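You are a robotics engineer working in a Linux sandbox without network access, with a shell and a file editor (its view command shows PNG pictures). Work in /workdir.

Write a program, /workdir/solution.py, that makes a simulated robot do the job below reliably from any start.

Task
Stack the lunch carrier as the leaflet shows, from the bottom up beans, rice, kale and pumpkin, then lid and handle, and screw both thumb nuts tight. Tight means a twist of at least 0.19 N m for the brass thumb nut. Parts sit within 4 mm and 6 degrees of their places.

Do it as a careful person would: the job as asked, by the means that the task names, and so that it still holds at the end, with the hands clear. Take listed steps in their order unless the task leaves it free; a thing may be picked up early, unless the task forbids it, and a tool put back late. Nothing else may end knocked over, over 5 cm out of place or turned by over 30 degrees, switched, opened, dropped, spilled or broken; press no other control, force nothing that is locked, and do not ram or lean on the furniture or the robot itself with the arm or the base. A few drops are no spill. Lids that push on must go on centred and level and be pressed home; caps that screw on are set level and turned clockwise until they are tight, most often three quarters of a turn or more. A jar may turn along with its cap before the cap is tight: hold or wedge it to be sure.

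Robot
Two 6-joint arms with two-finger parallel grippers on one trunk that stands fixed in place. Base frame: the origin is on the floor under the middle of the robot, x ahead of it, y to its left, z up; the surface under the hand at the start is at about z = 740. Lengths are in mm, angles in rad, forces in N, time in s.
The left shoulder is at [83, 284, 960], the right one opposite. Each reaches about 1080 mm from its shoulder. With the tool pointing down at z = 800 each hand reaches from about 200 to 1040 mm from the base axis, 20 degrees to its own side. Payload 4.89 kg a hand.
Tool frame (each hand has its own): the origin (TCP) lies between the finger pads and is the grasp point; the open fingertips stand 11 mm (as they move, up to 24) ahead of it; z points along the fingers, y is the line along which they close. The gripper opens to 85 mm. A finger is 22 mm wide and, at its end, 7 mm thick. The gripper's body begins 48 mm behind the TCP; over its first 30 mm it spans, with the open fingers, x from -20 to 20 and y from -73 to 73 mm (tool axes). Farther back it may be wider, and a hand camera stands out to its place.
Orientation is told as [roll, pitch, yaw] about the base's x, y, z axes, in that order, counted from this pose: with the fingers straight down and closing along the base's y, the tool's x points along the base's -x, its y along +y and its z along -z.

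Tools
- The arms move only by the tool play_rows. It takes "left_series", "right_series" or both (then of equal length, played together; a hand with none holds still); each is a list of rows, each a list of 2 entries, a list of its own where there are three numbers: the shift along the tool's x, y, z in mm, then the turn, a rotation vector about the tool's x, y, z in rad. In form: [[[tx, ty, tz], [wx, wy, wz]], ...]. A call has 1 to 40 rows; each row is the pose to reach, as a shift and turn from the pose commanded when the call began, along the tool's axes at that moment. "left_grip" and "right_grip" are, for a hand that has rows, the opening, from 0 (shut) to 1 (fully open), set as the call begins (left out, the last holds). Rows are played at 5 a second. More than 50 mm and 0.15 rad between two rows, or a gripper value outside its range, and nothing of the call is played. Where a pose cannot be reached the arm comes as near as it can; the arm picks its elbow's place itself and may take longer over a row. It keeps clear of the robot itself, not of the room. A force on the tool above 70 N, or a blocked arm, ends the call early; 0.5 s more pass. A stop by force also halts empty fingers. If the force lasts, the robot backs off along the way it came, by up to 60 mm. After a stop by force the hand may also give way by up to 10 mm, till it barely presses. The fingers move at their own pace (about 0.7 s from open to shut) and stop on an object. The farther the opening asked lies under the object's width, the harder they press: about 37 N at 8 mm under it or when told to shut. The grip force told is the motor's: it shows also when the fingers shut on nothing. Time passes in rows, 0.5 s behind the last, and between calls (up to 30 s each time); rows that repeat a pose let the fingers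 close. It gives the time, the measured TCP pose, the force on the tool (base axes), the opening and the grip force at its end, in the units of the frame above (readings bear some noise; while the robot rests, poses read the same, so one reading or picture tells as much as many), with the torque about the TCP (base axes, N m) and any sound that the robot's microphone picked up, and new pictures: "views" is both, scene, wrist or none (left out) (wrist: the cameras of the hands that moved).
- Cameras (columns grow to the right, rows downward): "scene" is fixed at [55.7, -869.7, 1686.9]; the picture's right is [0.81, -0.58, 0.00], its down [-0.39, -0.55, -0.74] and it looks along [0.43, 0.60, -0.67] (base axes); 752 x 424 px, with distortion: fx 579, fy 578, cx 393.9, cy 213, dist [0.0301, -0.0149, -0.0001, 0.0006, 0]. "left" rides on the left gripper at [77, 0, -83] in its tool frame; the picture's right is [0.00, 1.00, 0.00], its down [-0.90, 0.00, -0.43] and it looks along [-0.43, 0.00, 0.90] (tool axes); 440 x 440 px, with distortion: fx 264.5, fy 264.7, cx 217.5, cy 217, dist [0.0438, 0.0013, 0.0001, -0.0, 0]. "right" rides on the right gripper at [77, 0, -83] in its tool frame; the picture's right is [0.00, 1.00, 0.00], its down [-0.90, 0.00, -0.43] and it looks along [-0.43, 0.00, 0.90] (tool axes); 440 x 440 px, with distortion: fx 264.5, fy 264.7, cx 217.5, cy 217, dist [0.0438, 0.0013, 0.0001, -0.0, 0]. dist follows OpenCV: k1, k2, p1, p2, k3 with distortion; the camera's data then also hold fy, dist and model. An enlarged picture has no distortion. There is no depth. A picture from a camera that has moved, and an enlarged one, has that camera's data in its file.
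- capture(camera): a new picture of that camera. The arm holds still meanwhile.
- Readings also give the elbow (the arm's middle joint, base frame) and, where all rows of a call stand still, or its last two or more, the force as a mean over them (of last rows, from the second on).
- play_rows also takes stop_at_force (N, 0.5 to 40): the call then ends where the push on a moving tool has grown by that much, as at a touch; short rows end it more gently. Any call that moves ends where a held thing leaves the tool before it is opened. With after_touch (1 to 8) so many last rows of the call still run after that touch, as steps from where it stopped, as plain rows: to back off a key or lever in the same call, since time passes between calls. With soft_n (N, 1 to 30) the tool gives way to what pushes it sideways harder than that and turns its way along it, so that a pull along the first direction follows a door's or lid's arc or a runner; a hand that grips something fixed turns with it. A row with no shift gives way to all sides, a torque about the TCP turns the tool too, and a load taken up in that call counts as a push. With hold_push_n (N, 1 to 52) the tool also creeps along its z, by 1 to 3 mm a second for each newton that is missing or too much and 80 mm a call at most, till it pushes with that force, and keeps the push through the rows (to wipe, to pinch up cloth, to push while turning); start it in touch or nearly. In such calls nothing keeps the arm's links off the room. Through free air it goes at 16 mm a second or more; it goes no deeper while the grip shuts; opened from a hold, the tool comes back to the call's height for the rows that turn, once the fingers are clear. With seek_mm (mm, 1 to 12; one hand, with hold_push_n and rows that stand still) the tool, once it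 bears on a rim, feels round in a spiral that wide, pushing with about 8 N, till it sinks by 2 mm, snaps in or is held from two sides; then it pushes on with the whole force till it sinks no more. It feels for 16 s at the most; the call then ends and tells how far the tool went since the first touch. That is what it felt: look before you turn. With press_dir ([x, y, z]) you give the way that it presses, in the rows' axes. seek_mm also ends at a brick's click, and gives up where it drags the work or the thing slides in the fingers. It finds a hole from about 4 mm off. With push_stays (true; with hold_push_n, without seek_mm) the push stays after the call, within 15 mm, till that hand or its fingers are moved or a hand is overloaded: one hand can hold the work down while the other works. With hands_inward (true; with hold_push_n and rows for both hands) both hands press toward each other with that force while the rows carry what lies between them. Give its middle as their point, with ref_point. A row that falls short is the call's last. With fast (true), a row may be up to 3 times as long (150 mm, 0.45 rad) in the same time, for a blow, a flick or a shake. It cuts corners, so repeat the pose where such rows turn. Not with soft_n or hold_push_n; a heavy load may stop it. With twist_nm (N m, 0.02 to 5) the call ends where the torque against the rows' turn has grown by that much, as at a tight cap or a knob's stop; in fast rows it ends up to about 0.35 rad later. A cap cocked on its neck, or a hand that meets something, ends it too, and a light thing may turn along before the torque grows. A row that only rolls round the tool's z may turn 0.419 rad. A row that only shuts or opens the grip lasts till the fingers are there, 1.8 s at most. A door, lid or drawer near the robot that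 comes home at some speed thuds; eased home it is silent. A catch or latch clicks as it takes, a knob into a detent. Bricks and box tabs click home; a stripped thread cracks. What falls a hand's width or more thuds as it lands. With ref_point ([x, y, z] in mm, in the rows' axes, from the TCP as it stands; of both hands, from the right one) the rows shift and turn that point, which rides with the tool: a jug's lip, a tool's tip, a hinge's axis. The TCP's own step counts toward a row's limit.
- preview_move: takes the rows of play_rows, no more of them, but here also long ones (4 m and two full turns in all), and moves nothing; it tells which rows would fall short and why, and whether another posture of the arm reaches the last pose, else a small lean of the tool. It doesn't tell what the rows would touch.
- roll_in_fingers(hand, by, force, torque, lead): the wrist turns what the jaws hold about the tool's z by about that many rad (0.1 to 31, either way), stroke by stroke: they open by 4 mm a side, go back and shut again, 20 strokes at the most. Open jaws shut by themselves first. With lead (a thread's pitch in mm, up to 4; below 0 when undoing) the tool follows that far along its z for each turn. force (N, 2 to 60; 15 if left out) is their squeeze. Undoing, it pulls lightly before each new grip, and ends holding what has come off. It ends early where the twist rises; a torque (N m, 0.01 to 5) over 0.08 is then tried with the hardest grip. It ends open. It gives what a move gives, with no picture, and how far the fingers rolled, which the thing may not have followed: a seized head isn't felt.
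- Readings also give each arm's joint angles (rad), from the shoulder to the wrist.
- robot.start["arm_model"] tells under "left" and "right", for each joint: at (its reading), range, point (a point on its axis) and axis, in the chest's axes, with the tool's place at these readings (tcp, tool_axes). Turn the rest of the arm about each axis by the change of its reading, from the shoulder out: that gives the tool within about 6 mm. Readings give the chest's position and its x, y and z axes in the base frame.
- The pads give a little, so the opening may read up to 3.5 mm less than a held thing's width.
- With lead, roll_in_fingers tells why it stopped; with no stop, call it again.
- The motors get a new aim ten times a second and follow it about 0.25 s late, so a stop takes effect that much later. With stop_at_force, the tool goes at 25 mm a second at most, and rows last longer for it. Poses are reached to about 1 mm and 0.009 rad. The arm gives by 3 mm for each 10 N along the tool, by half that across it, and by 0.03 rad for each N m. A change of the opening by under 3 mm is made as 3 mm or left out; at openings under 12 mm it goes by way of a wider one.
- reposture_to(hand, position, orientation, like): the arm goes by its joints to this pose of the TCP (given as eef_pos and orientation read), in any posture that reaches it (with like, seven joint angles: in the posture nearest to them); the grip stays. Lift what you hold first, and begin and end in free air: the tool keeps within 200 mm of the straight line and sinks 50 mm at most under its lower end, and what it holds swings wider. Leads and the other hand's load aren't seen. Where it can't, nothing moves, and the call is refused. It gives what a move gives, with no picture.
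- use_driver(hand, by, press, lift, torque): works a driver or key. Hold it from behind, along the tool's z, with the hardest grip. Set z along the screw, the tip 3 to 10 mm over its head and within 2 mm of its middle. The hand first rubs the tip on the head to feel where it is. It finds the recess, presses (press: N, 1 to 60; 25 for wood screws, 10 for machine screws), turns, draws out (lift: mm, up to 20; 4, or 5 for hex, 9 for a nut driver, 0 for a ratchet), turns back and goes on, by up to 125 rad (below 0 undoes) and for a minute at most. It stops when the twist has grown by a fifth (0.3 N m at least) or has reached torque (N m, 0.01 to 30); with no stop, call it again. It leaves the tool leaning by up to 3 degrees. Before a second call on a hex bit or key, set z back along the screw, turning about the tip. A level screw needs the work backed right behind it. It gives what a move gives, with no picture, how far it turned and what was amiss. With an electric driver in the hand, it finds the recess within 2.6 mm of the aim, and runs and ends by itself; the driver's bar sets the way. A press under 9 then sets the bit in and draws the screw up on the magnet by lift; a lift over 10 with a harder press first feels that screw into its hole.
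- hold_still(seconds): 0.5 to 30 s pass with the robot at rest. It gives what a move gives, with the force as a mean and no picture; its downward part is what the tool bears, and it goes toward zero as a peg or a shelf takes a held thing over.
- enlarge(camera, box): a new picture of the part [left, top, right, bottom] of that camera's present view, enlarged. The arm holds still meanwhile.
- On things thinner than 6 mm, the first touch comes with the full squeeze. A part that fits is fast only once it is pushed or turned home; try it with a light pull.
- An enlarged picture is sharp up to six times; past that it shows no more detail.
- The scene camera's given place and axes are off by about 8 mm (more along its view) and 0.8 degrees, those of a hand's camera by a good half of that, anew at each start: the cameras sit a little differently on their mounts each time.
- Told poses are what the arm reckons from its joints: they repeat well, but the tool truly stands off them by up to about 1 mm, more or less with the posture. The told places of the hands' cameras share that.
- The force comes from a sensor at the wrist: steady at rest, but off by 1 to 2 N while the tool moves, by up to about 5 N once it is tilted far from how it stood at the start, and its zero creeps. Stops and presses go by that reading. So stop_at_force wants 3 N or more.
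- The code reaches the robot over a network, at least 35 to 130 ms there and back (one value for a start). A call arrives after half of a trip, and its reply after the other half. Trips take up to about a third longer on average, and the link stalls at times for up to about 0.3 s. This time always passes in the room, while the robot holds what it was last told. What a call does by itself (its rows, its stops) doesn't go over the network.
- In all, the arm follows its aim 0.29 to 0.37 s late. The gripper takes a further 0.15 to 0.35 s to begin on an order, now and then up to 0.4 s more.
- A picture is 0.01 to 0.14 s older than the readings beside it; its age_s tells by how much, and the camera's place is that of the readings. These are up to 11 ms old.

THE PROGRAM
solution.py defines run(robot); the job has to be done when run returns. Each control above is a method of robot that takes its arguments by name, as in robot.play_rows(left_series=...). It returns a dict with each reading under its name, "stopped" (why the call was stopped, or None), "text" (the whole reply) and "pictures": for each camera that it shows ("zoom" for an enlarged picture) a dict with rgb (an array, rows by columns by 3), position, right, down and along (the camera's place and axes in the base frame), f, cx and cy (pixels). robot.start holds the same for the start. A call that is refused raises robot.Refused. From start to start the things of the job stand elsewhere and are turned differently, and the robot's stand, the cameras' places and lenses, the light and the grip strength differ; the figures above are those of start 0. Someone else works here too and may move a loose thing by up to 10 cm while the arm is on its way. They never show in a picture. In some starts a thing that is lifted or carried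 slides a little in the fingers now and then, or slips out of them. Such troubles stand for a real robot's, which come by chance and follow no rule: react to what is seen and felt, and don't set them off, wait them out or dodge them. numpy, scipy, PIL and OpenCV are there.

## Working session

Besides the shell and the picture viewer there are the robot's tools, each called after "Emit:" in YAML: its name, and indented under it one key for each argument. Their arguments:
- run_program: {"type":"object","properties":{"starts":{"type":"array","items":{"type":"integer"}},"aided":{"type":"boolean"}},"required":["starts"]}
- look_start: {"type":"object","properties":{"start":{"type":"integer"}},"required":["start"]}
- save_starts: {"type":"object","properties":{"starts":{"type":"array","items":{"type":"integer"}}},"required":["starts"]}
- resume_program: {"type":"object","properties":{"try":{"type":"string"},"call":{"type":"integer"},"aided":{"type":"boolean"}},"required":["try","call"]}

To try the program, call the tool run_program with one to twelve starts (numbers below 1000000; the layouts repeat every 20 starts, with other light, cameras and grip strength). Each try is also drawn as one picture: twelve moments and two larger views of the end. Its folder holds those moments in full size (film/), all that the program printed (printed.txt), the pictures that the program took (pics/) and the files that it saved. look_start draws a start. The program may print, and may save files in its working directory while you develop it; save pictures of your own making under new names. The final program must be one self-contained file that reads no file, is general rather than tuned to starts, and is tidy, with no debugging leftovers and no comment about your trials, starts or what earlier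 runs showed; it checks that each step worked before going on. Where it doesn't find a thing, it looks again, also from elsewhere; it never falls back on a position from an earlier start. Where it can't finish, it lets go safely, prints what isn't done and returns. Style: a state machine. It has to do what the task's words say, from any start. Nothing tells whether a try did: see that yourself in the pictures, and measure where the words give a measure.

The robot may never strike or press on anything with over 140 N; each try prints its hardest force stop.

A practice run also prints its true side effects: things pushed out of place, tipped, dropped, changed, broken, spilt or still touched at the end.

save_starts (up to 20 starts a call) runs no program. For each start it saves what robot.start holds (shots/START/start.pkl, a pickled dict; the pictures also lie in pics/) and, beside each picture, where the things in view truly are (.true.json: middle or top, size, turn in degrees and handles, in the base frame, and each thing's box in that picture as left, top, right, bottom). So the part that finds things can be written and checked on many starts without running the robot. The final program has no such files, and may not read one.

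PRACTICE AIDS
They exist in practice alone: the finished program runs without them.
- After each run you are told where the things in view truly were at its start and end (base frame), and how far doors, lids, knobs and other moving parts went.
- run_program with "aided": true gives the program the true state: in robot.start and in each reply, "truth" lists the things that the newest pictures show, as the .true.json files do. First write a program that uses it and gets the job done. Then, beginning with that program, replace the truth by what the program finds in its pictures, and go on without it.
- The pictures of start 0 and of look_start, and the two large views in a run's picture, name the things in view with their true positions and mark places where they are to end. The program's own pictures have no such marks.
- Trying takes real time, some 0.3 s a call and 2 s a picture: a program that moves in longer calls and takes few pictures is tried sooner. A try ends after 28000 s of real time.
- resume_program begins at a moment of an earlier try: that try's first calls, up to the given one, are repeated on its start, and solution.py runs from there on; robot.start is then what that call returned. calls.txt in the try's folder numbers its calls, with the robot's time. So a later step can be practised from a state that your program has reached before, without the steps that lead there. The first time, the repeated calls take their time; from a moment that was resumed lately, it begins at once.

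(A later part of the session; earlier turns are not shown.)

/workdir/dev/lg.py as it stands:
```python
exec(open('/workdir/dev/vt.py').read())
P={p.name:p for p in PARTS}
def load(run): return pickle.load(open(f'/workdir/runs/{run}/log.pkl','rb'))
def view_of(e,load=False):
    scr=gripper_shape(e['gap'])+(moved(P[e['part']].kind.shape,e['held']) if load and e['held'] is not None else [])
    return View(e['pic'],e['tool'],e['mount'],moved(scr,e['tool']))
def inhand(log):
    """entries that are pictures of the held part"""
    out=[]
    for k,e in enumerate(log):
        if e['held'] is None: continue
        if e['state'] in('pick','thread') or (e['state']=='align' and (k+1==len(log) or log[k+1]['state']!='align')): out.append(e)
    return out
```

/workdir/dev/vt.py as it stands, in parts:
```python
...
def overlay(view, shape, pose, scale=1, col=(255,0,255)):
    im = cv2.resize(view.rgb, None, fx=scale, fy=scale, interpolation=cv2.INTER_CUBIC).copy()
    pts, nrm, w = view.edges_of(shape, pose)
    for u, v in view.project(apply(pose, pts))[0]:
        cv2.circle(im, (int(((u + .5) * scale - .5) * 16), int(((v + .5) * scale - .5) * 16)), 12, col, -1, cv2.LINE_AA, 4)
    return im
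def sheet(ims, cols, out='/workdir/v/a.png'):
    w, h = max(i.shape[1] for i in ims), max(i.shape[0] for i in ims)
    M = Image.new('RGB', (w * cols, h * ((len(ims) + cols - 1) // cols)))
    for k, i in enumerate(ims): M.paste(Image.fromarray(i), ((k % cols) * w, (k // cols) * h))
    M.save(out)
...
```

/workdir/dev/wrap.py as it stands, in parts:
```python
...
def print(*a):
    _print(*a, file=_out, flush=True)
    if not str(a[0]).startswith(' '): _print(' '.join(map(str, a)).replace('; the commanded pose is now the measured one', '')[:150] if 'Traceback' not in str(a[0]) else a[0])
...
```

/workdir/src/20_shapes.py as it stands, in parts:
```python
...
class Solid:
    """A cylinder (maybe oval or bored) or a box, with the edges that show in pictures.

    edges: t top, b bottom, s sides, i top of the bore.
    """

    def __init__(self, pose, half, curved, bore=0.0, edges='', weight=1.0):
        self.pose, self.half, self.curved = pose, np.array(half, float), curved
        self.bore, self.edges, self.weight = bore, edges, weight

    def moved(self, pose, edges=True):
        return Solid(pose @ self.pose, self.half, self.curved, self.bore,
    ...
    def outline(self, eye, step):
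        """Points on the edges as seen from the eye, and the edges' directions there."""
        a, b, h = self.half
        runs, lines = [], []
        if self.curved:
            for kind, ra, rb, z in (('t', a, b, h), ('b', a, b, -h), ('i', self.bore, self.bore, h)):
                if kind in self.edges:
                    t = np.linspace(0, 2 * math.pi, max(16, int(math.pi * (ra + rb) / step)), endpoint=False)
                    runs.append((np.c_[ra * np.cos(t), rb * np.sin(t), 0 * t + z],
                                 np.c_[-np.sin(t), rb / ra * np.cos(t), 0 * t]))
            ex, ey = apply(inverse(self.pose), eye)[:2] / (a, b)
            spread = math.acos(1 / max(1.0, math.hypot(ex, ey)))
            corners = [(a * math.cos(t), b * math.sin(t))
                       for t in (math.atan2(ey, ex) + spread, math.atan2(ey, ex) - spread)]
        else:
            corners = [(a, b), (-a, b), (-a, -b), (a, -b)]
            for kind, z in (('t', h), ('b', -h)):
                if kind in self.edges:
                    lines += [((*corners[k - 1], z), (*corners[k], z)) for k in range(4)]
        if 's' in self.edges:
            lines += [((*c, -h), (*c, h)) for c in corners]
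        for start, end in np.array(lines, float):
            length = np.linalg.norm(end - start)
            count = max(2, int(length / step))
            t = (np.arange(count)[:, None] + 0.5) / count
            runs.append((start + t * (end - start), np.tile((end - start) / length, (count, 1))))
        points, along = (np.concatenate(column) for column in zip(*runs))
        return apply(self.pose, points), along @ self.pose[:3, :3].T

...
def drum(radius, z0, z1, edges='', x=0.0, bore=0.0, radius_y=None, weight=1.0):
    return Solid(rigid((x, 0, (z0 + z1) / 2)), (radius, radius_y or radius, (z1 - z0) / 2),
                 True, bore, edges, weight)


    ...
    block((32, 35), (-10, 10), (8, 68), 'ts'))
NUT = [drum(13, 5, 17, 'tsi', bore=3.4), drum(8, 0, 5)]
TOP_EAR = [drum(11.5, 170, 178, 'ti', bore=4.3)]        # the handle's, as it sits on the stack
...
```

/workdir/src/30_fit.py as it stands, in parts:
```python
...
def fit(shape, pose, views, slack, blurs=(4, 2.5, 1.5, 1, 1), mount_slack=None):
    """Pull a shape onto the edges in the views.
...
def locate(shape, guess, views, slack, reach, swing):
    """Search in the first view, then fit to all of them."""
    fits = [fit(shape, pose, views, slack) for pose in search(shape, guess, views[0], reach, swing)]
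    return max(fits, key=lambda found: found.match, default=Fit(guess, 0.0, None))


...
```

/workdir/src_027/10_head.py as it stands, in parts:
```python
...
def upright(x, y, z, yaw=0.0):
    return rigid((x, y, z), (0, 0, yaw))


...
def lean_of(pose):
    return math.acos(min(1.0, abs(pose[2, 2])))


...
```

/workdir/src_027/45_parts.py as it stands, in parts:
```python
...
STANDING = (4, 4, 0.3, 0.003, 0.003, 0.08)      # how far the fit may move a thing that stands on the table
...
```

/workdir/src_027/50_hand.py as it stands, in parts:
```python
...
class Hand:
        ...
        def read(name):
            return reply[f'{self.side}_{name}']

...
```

```bash
cd /workdir && for s in 46 52 47; do grep "strokes" runs/028_start$s/dev.txt | tail -4 | cut -c1-330; done
```

```text
    strokes 0.02/5 . . . . 0.13/1 13 11 16 12 11 12 13 14 16 14 15 15 18 15 18 17 16 16 18 18 S0.18/1 21 23 19 19 21 22 25 25 22 21 24 23 33 S0.30/1 grip 44.0
    strokes 21 17 21 23 24 23 24 22 25 27 26 28 S0.27/4 grip 43.6
    strokes 14 7 16 35 S0.33/1 grip 43.0
    strokes 27 30 S0.27/1 grip 43.5
    strokes 0.02/4 . . . . 0.14/0 10 11 14 15 14 15 13 13 12 13 16 14 17 16 16 16 19 20 16 20 S0.22/1 7 18 19 18 19 20 21 21 22 24 22 21 22 23 25 23 24 36 S0.36/1 grip 28.2
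    strokes 18 20 20 23 24 23 25 25 24 27 25 27 23 20 15 -5 10 24 25 25 S0.25/3 14 23 27 S0.27/3 grip 28.5
    strokes 42 S0.41/1 grip 28.8
    strokes 6 17 27 27 27 30 S0.29/1 grip 28.7
    strokes 0.02/5 . . . 0.08/2 5 5 6 6 8 5 7 6 7 6 9 7 7 8 8 7 9 8 7 9 S0.08/2 -3 6 9 10 9 12 9 11 11 10 11 13 12 16 14 14 15 16 16 18 S0.19/2 3 9 16 17 19 19 18 19 18 17 20 20 22 20 23 20 24 23 17 22 S0.26/2 7 16 19 21 23 29 S0.31/2 grip 23.5
    strokes 9 1 12 16 17 16 17 17 17 17 16 22 20 24 22 25 24 24 25 24 S0.25/5 11 20 24 27 S0.29/2 grip 24.2
    strokes 12 10 2 10 24 29 S0.30/4 grip 23.7
    strokes 5 2 14 24 26 S0.28/2 grip 24.1
```

```bash
cd /workdir && rm -rf runs/028_start45/pics && python3 - <<'EOF'
p='/workdir/src/10_head.py'; s=open(p).read()
s=s.replace('''    return math.acos(min(1.0, abs(pose[2, 2])))
''','''    """How far a part leans from standing upright."""
    return math.acos(np.clip(pose[2, 2], -1, 1))
''')
open(p,'w').write(s)

p='/workdir/src/20_shapes.py'; s=open(p).read()
s=s.replace("    edges: t top, b bottom, s sides, i top of the bore.","    edges: t top, b bottom, s sides, i top of the bore, o its bottom.")
s=s.replace("""            for kind, ra, rb, z in (('t', a, b, h), ('b', a, b, -h), ('i', self.bore, self.bore, h)):
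""","""            bore = self.bore
            for kind, ra, rb, z in (('t', a, b, h), ('b', a, b, -h), ('i', bore, bore, h), ('o', bore, bore, -h)):
""")
s=s.replace("NUT = [drum(13, 5, 17, 'tsi', bore=3.4), drum(8, 0, 5)]","NUT = [drum(13, 5, 17, 'tbsi', bore=3.4), drum(8, 0, 5, 'bso', bore=3.4)]")
open(p,'w').write(s)
EOF
grep -n lean_of src/*.py; cat > dev/d3.py <<'EOF'
exec(open('/workdir/dev/lg.py').read())
import os
OLD=[drum(13, 5, 17, 'tsi', bore=3.4), drum(8, 0, 5)]
ims=[]
for run in sorted(r for r in os.listdir('/workdir/runs') if r[:3] in('027',)):
    log=load(run); out=[]
    e=[e for e in log if e['state']=='pick' and e['part']=='first nut'][0]
    v=view_of(e); g=e['lying']['first nut']
    for sh in (OLD,NUT): f=locate(sh,g,[v],STANDING,6,0); out.append(f.match)
    ims.append(cv2.resize(overlay(v,NUT,f.pose),(200,200)))
    e=[e for e in inhand(log) if e['part']=='first nut'][1]; v=view_of(e)
    for sh in (OLD,NUT): f=fit(sh,e['tool']@e['held'],[v],(2,2,2,.005,.005,.001),(5,3,2,1.5,1,1)); out.append(f.match); out.append(f.pose[2,3])
    print(run,np.round(out,2))
log=load('028_start49')
for e in log:
    if e['state'] in('survey','approach') and e['stacked']==7: print(e['state'],e['n'],[t for t in e['truth'] or [] if 'nut' in t['name']])
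sheet(ims,6)
EOF
python3 dev/d3.py
```

```text
src/10_head.py:54:def lean_of(pose):
027_start23 [  0.8    0.84   0.79 941.39   0.82 940.96]
027_start37 [  0.91   0.93   0.86 941.52   0.89 940.9 ]
027_start38 [  0.97   0.98   0.86 940.96   0.9  940.77]
027_start39 [  0.93   0.93   0.16 942.89   0.87 943.86]
027_start40 [  0.98   0.97   0.94 941.21   0.93 941.13]
027_start41 [  0.96   0.91   0.93 941.22   0.86 940.35]
approach 325 [{'name': 'brass thumb nut', 'centre': [594.0, 256.0, 748.0], 'size': [26.0, 26.0, 17.0], 'yaw': 62.0, 'tilt': 0, 'foot_top_z': [740.0, 757.0]}, {'name': 'brass thumb nut', 'centre': [586.0, 86.0, 927.0], 'size': [26.0, 26.0, 17.0], 'yaw': 2.0, 'tilt': 0, 'foot_top_z': [919.0, 936.0]}]
```

View /workdir/v/a.png

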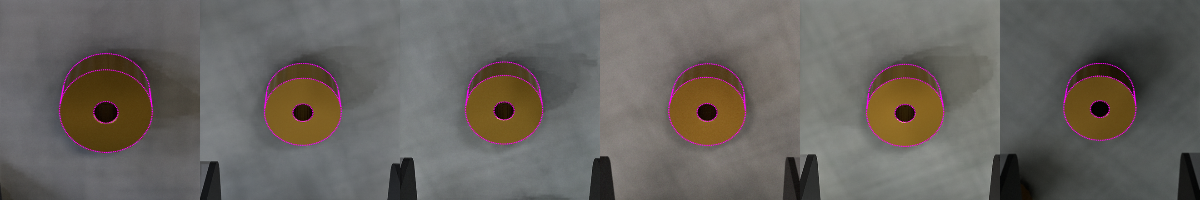

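```bash
cd /workdir && ls && wc -l src/*.py && cat src/10_head.py src/20_shapes.py
```

```text
data
dev
pics
runs
shots
solution.py
src
src_027
start0
v
   66 src/10_head.py
  135 src/20_shapes.py
  182 src/30_fit.py
   43 src/40_spot.py
   55 src/45_parts.py
  175 src/50_hand.py
  518 src/60_job.py
 1174 total
"""Stack the four-tier lunch carrier and screw its two thumb nuts tight."""
import itertools
import math
from collections import namedtuple

import cv2
import numpy as np
from scipy import ndimage
from scipy.spatial.transform import Rotation

TABLE = 740.0
EAR = 69.0            # from a part's middle to each of its two holes
ROD_TOP = 189.0       # above the table


# ---------------------------------------------------------------- poses (4 x 4)

def rigid(place=(0, 0, 0), turn=(0, 0, 0)):
    pose = np.eye(4)
    pose[:3, :3] = Rotation.from_rotvec(np.array(turn, float)).as_matrix()
    pose[:3, 3] = place
    return pose


def upright(x, y, z, yaw=0.0):
    return rigid((x, y, z), (0, 0, yaw))


def pointing_down(x, y, z, yaw=0.0):
    return upright(x, y, z, yaw) @ np.diag([-1.0, 1.0, -1.0, 1.0])


def shifted(pose, dx=0.0, dy=0.0, dz=0.0):
    return rigid((dx, dy, dz)) @ pose


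def inverse(pose):
    return np.linalg.inv(pose)


def apply(pose, points):
    return np.asarray(points, float) @ pose[:3, :3].T + pose[:3, 3]


def turn_of(pose):
    return Rotation.from_matrix(pose[:3, :3]).as_rotvec()


def yaw_of(pose):
    """Heading of a part or of the tool, taken from its y axis."""
    return math.atan2(-pose[0, 1], pose[1, 1])


def lean_of(pose):
    """How far a part leans from standing upright."""
    return math.acos(np.clip(pose[2, 2], -1, 1))


def wrapped(angle, near=0.0, period=2 * math.pi):
    return near + (angle - near + period / 2) % period - period / 2


def distance(a, b):
    """Between two poses, seen from above."""
    return float(np.linalg.norm(a[:2, 3] - b[:2, 3]))


# ---------------------------------------------------------------- shapes

class Solid:
    """A cylinder (maybe oval or bored) or a box, with the edges that show in pictures.

    edges: t top, b bottom, s sides, i top of the bore, o its bottom.
    """

    def __init__(self, pose, half, curved, bore=0.0, edges='', weight=1.0):
        self.pose, self.half, self.curved = pose, np.array(half, float), curved
        self.bore, self.edges, self.weight = bore, edges, weight

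    def moved(self, pose, edges=True):
        return Solid(pose @ self.pose, self.half, self.curved, self.bore,
                     self.edges if edges else '', self.weight)

    def outline(self, eye, step):
        """Points on the edges as seen from the eye, and the edges' directions there."""
        a, b, h = self.half
        runs, lines = [], []
        if self.curved:
            bore = self.bore
            for kind, ra, rb, z in (('t', a, b, h), ('b', a, b, -h), ('i', bore, bore, h), ('o', bore, bore, -h)):
                if kind in self.edges:
                    t = np.linspace(0, 2 * math.pi, max(16, int(math.pi * (ra + rb) / step)), endpoint=False)
                    runs.append((np.c_[ra * np.cos(t), rb * np.sin(t), 0 * t + z],
                                 np.c_[-np.sin(t), rb / ra * np.cos(t), 0 * t]))
            ex, ey = apply(inverse(self.pose), eye)[:2] / (a, b)
            spread = math.acos(1 / max(1.0, math.hypot(ex, ey)))
            corners = [(a * math.cos(t), b * math.sin(t))
                       for t in (math.atan2(ey, ex) + spread, math.atan2(ey, ex) - spread)]
        else:
            corners = [(a, b), (-a, b), (-a, -b), (a, -b)]
            for kind, z in (('t', h), ('b', -h)):
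                if kind in self.edges:
                    lines += [((*corners[k - 1], z), (*corners[k], z)) for k in range(4)]
        if 's' in self.edges:
            lines += [((*c, -h), (*c, h)) for c in corners]
        for start, end in np.array(lines, float):
            length = np.linalg.norm(end - start)
            count = max(2, int(length / step))
            t = (np.arange(count)[:, None] + 0.5) / count
            runs.append((start + t * (end - start), np.tile((end - start) / length, (count, 1))))
        points, along = (np.concatenate(column) for column in zip(*runs))
        return apply(self.pose, points), along @ self.pose[:3, :3].T

    def hides(self, points, eye, margin):
        """Which of the points this solid, grown by the margin, hides from the eye."""
        local = inverse(self.pose)
        start = apply(local, points)
        ray = apply(local, eye) - start + 1e-9
        half = self.half + margin

        def within_oval(radii):
            o, d = start[:, :2] / radii, ray[:, :2] / radii
            dd, od = (d * d).sum(1), (o * d).sum(1)
            root = np.sqrt(np.maximum(od * od - dd * ((o * o).sum(1) - 1), 0))
            return (-od - root) / dd, (-od + root) / dd

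        near, far = (-half - start) / ray, (half - start) / ray
        enter = np.maximum(np.minimum(near, far).max(1), 0)
        leave = np.minimum(np.maximum(near, far).min(1), 1)
        if self.curved:
            first, last = within_oval(half[:2])
            enter, leave = np.maximum(enter, first), np.minimum(leave, last)
        hidden = enter < leave
        if self.bore:
            first, last = within_oval(np.full(2, self.bore - margin))
            hidden &= (enter < first) | (leave > last)
        return hidden

    def distance_to(self, points):
        local = apply(inverse(self.pose), points)
        beyond = np.abs(local) - self.half
        if self.curved:
            beyond[:, 0] = (np.linalg.norm(local[:, :2] / self.half[:2], axis=1) - 1) * self.half[:2].min()
            beyond[:, 1] = 0
        return np.linalg.norm(np.maximum(beyond, 0), axis=1)


def drum(radius, z0, z1, edges='', x=0.0, bore=0.0, radius_y=None, weight=1.0):
    return Solid(rigid((x, 0, (z0 + z1) / 2)), (radius, radius_y or radius, (z1 - z0) / 2),
                 True, bore, edges, weight)


def block(xs, ys, zs, edges=''):
    spans = np.array([xs, ys, zs], float)
    return Solid(rigid(spans.mean(1)), np.abs(spans[:, 1] - spans[:, 0]) / 2, False, edges=edges)


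def moved(shape, pose, edges=True):
    return [solid.moved(pose, edges) for solid in shape]


def extent(shape, pose, margin=0.0):
    """Points that span the shape at that pose."""
    signs = np.array(list(itertools.product((-1, 1), repeat=3)))
    return np.concatenate([apply(pose @ solid.pose, signs * (solid.half + margin)) for solid in shape])


def at_both_ends(*solids):
    return list(solids) + moved(solids, upright(0, 0, 0, math.pi))


# Each part stands on z = 0 with its holes along x.
TIN = [drum(49.1, 41.2, 41.4, 'ti', bore=48.05), drum(47, 38, 40.9, 'i', bore=45.9),
       drum(50, 5.3, 40, 'bs', bore=46), drum(45, 0, 20)] + at_both_ends(
    drum(11.6, 28, 39.5, 'tbsi', EAR, 4.2, weight=2), block((49, 60), (-8.8, 8.8), (28, 39.5), 't'))
LID = [drum(50, 6, 11.5, 'ts'), drum(45, 0, 6), drum(7, 12, 25), drum(11.5, 25, 36, 'ts')] + at_both_ends(
    drum(11.5, 6, 14, 'tbsi', EAR, 4, weight=2), block((48.5, 60), (-9, 9), (6, 14), 't'))
HANDLE = [Solid(rigid((0, 0, 58), (0, math.pi / 2, 0)), (10, 10, 32), True, edges='s')] + at_both_ends(
    drum(11.5, 0, 8, 'tbsi', EAR, 4, weight=2), block((32, 60), (-10, 10), (5, 8), 't'),
    block((32, 35), (-10, 10), (8, 68), 'ts'))
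NUT = [drum(13, 5, 17, 'tbsi', bore=3.4), drum(8, 0, 5, 'bso', bore=3.4)]
TOP_EAR = [drum(11.5, 170, 178, 'ti', bore=4.3)]        # the handle's, as it sits on the stack
ROD_TIP = [drum(3, 178, ROD_TOP - 1, 'ts', weight=3), drum(2.1, ROD_TOP - 1, ROD_TOP, 't', weight=2)]
FRAME = [drum(87.4, 1, 9.5, 'tb', radius_y=59.4), drum(46.7, 9.5, 12, 't', bore=46)] + at_both_ends(
    drum(2.9, 12, 178, 's', EAR), *moved(ROD_TIP, upright(EAR, 0, 0)))


def gripper_shape(gap):
    """The fingers and their linkage in the tool frame, as far as they get into the camera's way."""
    def link(start, end, half_width):
        (y0, z0), (y1, z1) = start, end
        pose = rigid((0, (y0 + y1) / 2, (z0 + z1) / 2), (math.atan2(z1 - z0, y1 - y0), 0, 0))
        return Solid(pose, (half_width, math.hypot(y1 - y0, z1 - z0) / 2 + 7, 7.5), False)

    inner, share = gap / 2, gap / 85
    tip = 24.5 - 13 * share ** 2
    knuckle, heel = (inner + 7.7, tip - 44.5), (inner + 25.7, tip - 51)
    return at_both_ends(block((-11.5, 11.5), (inner, inner + 8), (tip - 40, tip)),
                        block((-8, 8), (inner + 6, inner + 14), (tip - 45, tip - 3)),
                        link(knuckle, (13.2, -77.5), 19), link(knuckle, heel, 13),
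                        link(heel, (55 + 7 * share, -63.5 - 24 * share), 9))
```

```bash
cd /workdir && cat src/30_fit.py src/40_spot.py src/45_parts.py
```

```text
# ---------------------------------------------------------------- fitting shapes to pictures

CAMERA_MOUNT = rigid((76.75, 0, -83.2))
CAMERA_MOUNT[:3, :3] = np.array([[0, 1, 0], [-0.90269, 0, -0.43029], [-0.43029, 0, 0.90269]]).T

Fit = namedtuple('Fit', 'pose match mount')


def camera_pose(picture):
    pose = rigid(picture['position'])
    pose[:3, :3] = Rotation.from_matrix(np.c_[picture['right'], picture['down'], picture['along']]).as_matrix()
    return pose


class View:
    """An undistorted picture, the pose of what carries its camera, and the solids in its way."""

    def __init__(self, picture, carrier, mount, screens=()):
        self.rgb = np.asarray(picture['rgb'])
        self.image = cv2.GaussianBlur(self.rgb.astype(np.float32), (0, 0), 0.8)
        self.f, self.centre = picture['f'], np.array([picture['cx'], picture['cy']])
        self.carrier, self.mount, self.screens = carrier, mount, list(screens)

    @property
    def eye(self):
        return (self.carrier @ self.mount)[:3, 3]

    def project(self, points, mount=None):
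        """Pixels of base-frame points, and their depths."""
        seen = apply(inverse(self.carrier @ (self.mount if mount is None else mount)), points)
        depth = np.maximum(seen[..., 2:], 1.0)
        return self.centre + self.f * seen[..., :2] / depth, depth[..., 0]

    def shows(self, points, border=2):
        """Which base-frame points lie in the picture and behind no screen."""
        pixels, depth = self.project(points)
        size = np.array(self.rgb.shape[1::-1])
        shown = (depth > 20) & (pixels > border).all(-1) & (pixels < size - 1 - border).all(-1)
        for solid in self.screens:
            shown &= ~solid.hides(points, self.eye, 1.0)
        return shown

    def sample(self, image, pixels):
        pixels = pixels.astype(np.float32)
        return cv2.remap(image, pixels[..., 0], pixels[..., 1], cv2.INTER_LINEAR, borderMode=cv2.BORDER_REPLICATE)

    def edges_of(self, shape, pose, spacing=4.0):
        """The shape's visible edge points (in its own frame), their normals in the picture and weights."""
        eye = apply(inverse(pose), self.eye)
        found = [(np.zeros((0, 3)), np.zeros((0, 3)), np.zeros(0), np.zeros(0))]
        for index, solid in enumerate(shape):
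            if solid.edges:
                step = spacing * np.linalg.norm(eye - solid.pose[:3, 3]) / self.f
                points, along = solid.outline(eye, step)
                found.append((points, along, np.full(len(points), solid.weight), np.full(len(points), index)))
        points, along, weights, owner = (np.concatenate(column) for column in zip(*found))
        keep = self.shows(apply(pose, points))
        for index, solid in enumerate(shape):
            rest = np.flatnonzero(keep)
            own = owner[rest] == index
            keep[rest[own]] = ~solid.hides(points[rest[own]], eye, -0.1)
            keep[rest[~own]] = ~solid.hides(points[rest[~own]], eye, 0.3)
        points, along, weights = points[keep], along[keep], weights[keep]
        tangent = self.project(apply(pose, points + 0.1 * along))[0] - self.project(apply(pose, points))[0]
        tangent /= np.linalg.norm(tangent, axis=1, keepdims=True) + 1e-12
        return points, np.c_[-tangent[:, 1], tangent[:, 0]], weights

    def edges_near(self, pixels, normals, reach, count=4):
        """For each pixel, the clearest edges along its normal: their offsets and strengths (0 to 1)."""
        offsets = np.arange(-reach - 1.5, reach + 1.6, 0.5)
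        line = pixels[:, None] + offsets[None, :, None] * normals[:, None]
        aside = np.c_[normals[:, 1], -normals[:, 0]][:, None]
        profile = sum(self.sample(self.image, line + k * aside) for k in (-1.5, 0, 1.5)) / 3
        slope = np.linalg.norm(profile[:, 2:] - profile[:, :-2], axis=2)
        slope *= 100 / (30 + profile[:, 1:-1].mean(2))
        left, mid, right = slope[:, :-2], slope[:, 1:-1], slope[:, 2:]
        peaks = np.where((mid > left) & (mid >= right), mid, 0)
        exact = offsets[2:-2] + 0.25 * (right - left) / np.maximum(2 * mid - left - right, 1e-6)
        best = np.argsort(-peaks, axis=1)[:, :count]
        height = np.take_along_axis(peaks, best, 1)
        strength = height ** 2 / (height ** 2 + 5.0 ** 2) * np.sqrt(height / (height[:, :1] + 1e-6))
        return np.where(height > 0, np.take_along_axis(exact, best, 1), 0), strength

    def grain(self, blur):
        """The direction of the edges at each pixel, as a vector of twice their angle."""
        gx = cv2.Sobel(self.image, cv2.CV_32F, 1, 0, scale=0.125)
        gy = cv2.Sobel(self.image, cv2.CV_32F, 0, 1, scale=0.125)
        xx, yy, xy = (gx * gx).sum(2), (gy * gy).sum(2), (gx * gy).sum(2)
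        floor = (0.06 * (30 + self.image.mean(2))) ** 2
        field = np.dstack([xx - yy, 2 * xy]) / (xx + yy + floor)[..., None]
        return cv2.GaussianBlur(field, (0, 0), blur)


def fit(shape, pose, views, slack, blurs=(4, 2.5, 1.5, 1, 1), mount_slack=None):
    """Pull a shape onto the edges in the views.

    slack: how far the pose may be off, along (mm) and about (rad) its own axes.
    mount_slack: the same for the camera's mount, which is then found too.
    match is the share of the shape's edges that the pictures bear out.
    """
    sigma = np.array(list(slack) + list(mount_slack or ()), float)
    state, match = np.zeros(len(sigma)), 0.0

    def unpack(x):
        x = x * sigma
        mount = views[0].mount @ rigid(x[6:9], x[9:]) if mount_slack else None
        return pose @ rigid(x[:3], x[3:6]), mount

    for blur in blurs:
        now, mount = unpack(state)
        nearby = [unpack(state + 1e-3 * axis) for axis in np.eye(len(sigma))]
        rows = []
        for view in views:
            points, normals, weights = view.edges_of(shape, now)
            if len(points):
                pixels, depth = view.project(apply(now, points), mount)
                slopes = [((view.project(apply(p, points), m)[0] - pixels) * normals).sum(1) * 1e3 for p, m in nearby]
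                rows.append((np.transpose(slopes), *view.edges_near(pixels, normals, 3 * blur), weights, view.f / depth))
        if not rows:
            return Fit(pose, 0.0, None)
        jacobian, offsets, strengths, weights, scale = (np.concatenate(column) for column in zip(*rows))
        width = np.maximum(blur, 0.12 * scale)[:, None]
        step = np.zeros(len(sigma))
        for _ in range(6):
            odds = strengths * np.exp(-0.5 * ((offsets - (jacobian @ step)[:, None]) / width) ** 2)
            trust = odds / (odds.sum(1, keepdims=True) + 0.1)
            gain = weights / (2.0 * blur) ** 2
            normal = jacobian.T @ (jacobian * (gain * trust.sum(1))[:, None]) + np.eye(len(sigma))
            step = np.linalg.solve(normal, jacobian.T @ (gain * (trust * offsets).sum(1)) - state)
        state += step
        match = float(np.average(odds.max(1) > 0.25, weights=weights))
    found, mount = unpack(state)
    return Fit(found, match, mount)


def search(shape, guess, view, reach, swing, keep=3):
    """The likeliest poses within reach (mm) and swing (rad) of a guess, by trying them all."""
    scale = view.f / view.project(guess[:3, 3])[1]
    stride = max(1.5 / scale, reach / 14)
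    grain = view.grain(max(1.5, stride * scale * 0.7))
    steps = np.arange(-(reach // stride), reach // stride + 1) * stride
    shifts = np.array([(dx, dy, 0) for dx in steps for dy in steps])
    turns = int(swing * EAR / max(stride, 2.0))
    tried = []
    for turn in np.linspace(-swing, swing, 2 * turns + 1) if turns else [0.0]:
        pose = guess @ upright(0, 0, 0, turn)
        points, normals, weights = view.edges_of(shape, pose, spacing=7.0)
        if len(points):
            seen = view.sample(grain, view.project(apply(pose, points)[None] + shifts[:, None])[0])
            wanted = np.c_[normals[:, 0] ** 2 - normals[:, 1] ** 2, 2 * normals[:, 0] * normals[:, 1]]
            scores = (seen * wanted).sum(2) @ weights / (weights.sum() + 20)
            tried += [(scores[k], shifted(pose, *shifts[k])) for k in np.argsort(-scores)[:12]]
    best = []
    for _, pose in sorted(tried, key=lambda entry: -entry[0]):
        if len(best) < keep and all(ends_apart(pose, other) > 2.5 * stride + 1 for other in best):
            best.append(pose)
    return best


def ends_apart(a, b):
    """How far the holes of a part in one pose lie from those in another, seen from above."""
    ends_a, ends_b = (apply(pose, [(EAR, 0, 0), (-EAR, 0, 0)])[:, :2] for pose in (a, b))
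    return min(np.linalg.norm(ends_a - ends, axis=1).max() for ends in (ends_b, ends_b[::-1]))


def locate(shape, guess, views, slack, reach, swing):
    """Search in the first view, then fit to all of them."""
    fits = [fit(shape, pose, views, slack) for pose in search(shape, guess, views[0], reach, swing)]
    return max(fits, key=lambda found: found.match, default=Fit(guess, 0.0, None))


def rod_in_hole(view, hole):
    """Where a rod stands in the hole at that pose, seen from above: its tip is lighter than the gap round it."""
    steps = np.arange(-1.5, 1.6, 0.1)
    shifts = np.array([(x, y, 0) for x in steps for y in steps if math.hypot(x, y) < 1.6])
    angles = np.linspace(0, 2 * math.pi, 48, endpoint=False)
    ring = np.c_[np.cos(angles), np.sin(angles), 0 * angles]
    light = np.log(view.image.mean(2) + 8)
    tip, gap = (view.sample(light, view.project(apply(hole, shifts[:, None] + radius * ring + (0, 0, ROD_TOP - 1)))[0])
                for radius in (2.6, 3.3))
    return hole @ rigid(shifts[np.argmax((tip - gap).sum(1))])


# ---------------------------------------------------------------- spotting things by their colours

TABLE_X, TABLE_Y = (300, 1030), (-680, 680)

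# A ring about a thing's middle, at some height; its tone against the table's; and how much its
# brightness may vary. A tone is the logarithm of the brightness, of red/green and of blue/green.
Patch = namedtuple('Patch', 'inner outer height tone mottle')


def spot(patches, view, step=2.0):
    """The places on the table where the view shows these patches, as (misfit, x, y), the best first."""
    grid = np.dstack(np.meshgrid(np.arange(*TABLE_X, step), np.arange(*TABLE_Y, step), indexing='ij'))
    red, green, blue = cv2.split(np.log(view.image + 8))
    tones = np.dstack([(red + green + blue) / 3, red - green, blue - green])

    def from_above(height):
        pixels, depth = view.project(np.dstack([grid, np.full(grid.shape[:2], TABLE + height)]))
        inside = (depth > 20) & (pixels > 0).all(2) & (pixels < len(tones) - 1).all(2)
        return view.sample(tones, pixels), inside.astype(np.float32)

    plan, inside = from_above(0)
    if not inside.any():
        return []
    plan[inside == 0] = np.median(plan[inside > 0], axis=0)
    table = ndimage.median_filter(plan[::10, ::10], (15, 15, 1), mode='mirror')
    table = cv2.resize(table, plan.shape[1::-1])
    misfit = 0.0
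    for patch in patches:
        plan, inside = from_above(patch.height)
        span = np.arange(-(patch.outer // step), patch.outer // step + 1) * step
        radius = np.hypot(span[:, None], span)
        ring = ((radius >= patch.inner) & (radius <= patch.outer)).astype(np.float32)
        plan = (plan - table) * inside[..., None]
        share, tone, square = (cv2.filter2D(field, -1, ring / ring.sum()) for field in (inside, plan, plan[..., 0] ** 2))
        tone /= share[..., None] + 1e-3
        variance = square / (share + 1e-3) - tone[..., 0] ** 2
        tolerance = (0.2, 0.035, 0.035) + 0.1 * np.abs(patch.tone)
        misfit += (((tone - patch.tone) / tolerance) ** 2).sum(2) + variance / patch.mottle ** 2 + 40 * (1 - share) ** 2
    lows = (misfit == ndimage.minimum_filter(misfit, round(44 / step))) & (misfit < 5 * len(patches))
    places = np.c_[grid[lows], np.full(lows.sum(), TABLE + patches[0].height)]
    return sorted((float(cost), *place[:2]) for cost, place, shown in zip(misfit[lows], places, view.shows(places)) if shown)


# ---------------------------------------------------------------- the parts

# grips: tool poses in the part's frame; opening, width: of the jaws around it and on it;
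# mouth: height of its holes' lower ends; swing: how far its heading can be off before it looks the same.
Kind = namedtuple('Kind', 'shape grips opening width mouth swing')
# seat: where it belongs, in the carrier's frame.
Part = namedtuple('Part', 'name kind patches seat')

TINS = Kind(TIN, [pointing_down(0, y, 48, yaw) for y in (-47.6, 47.6) for yaw in (0, math.pi)], 21, 5.2, 28, math.pi / 2)
LIDS = Kind(LID, [pointing_down(0, 0, 43, side * math.pi / 2) for side in (-1, 1)], 47, 24.1, 6, math.pi / 2)
HANDLES = Kind(HANDLE, [pointing_down(0, 0, 64.5, side * math.pi / 2) for side in (-1, 1)], 85, 69.9, 0, math.pi / 2)
NUTS = Kind(NUT, [pointing_down(0, 0, 26.5, k * math.pi / 8) for k in range(16)], 44, 25.9, 0, 0.0)


def bare_table(inner, outer, height):
    return Patch(inner, outer, height, (-0.1, 0, 0), 0.3)


def tin(name, food, enamel, height):
    return Part(name, TINS, [Patch(0, 35, 20, food, 0.4), Patch(46, 50, 40, enamel, 0.5)], upright(0, 0, height))


def nut(name, x):
    return Part(name, NUTS, [Patch(5, 11, 17, (-0.65, 0.24, -0.74), 0.4), bare_table(21, 28, 17)], upright(x, 0, 184))


PARTS = [
    tin('bean tin', (-1.48, 0.46, -0.21), (-0.64, -0.15, 0.31), 12),
    tin('rice tin', (-0.04, 0.07, -0.11), (-0.56, 0.47, -0.03), 48),
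    tin('kale tin', (-1.40, -0.30, -0.53), (-0.32, 0.11, -0.47), 84),
    tin('pumpkin tin', (-0.85, 0.57, -0.80), (-0.58, -0.13, -0.23), 120),
    Part('lid', LIDS, [Patch(0, 8, 36, (-1.12, 0.03, -0.02), 0.3), Patch(28, 44, 12, (0.33, 0.02, -0.04), 0.12),
                       bare_table(56, 66, 12)], upright(0, 0, 156)),
    Part('handle', HANDLES, [Patch(0, 8, 60, (-0.63, 0.42, -0.29), 0.25), Patch(14, 26, 60, (-0.3, 0.14, -0.1), 0.4),
                             bare_table(38, 50, 60)], upright(0, 0, 170)),
    nut('first nut', EAR),
    nut('second nut', -EAR),
]
FRAME_PATCHES = [Patch(0, 55, 10, (-0.78, -0.02, 0.02), 0.2), Patch(62, 84, 10, (-0.45, 0, 0), 0.5), bare_table(92, 104, 10)]

STANDING = (4, 4, 0.3, 0.003, 0.003, 0.08)      # how far the fit may move a thing that stands on the table
GOOD_MATCH = 0.6


def find(shape, patches, swing, views, avoid=()):
    """The pose of a thing on the table, by its colours and then its edges; None if no view shows it."""
    sightings = [(misfit, upright(x, y, TABLE), view) for view in views for misfit, x, y in spot(patches, view)]
    sightings = [each for each in sightings if all(distance(each[1], pose) > 24 for pose in avoid)]
    for _, guess, view in sorted(sightings, key=lambda sighting: sighting[0])[:4]:
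        found = locate(shape, guess, [view], STANDING, 35 if shape is FRAME else 20 if swing else 10, swing)
        if found.match > GOOD_MATCH:
            return found.pose
    return None
```

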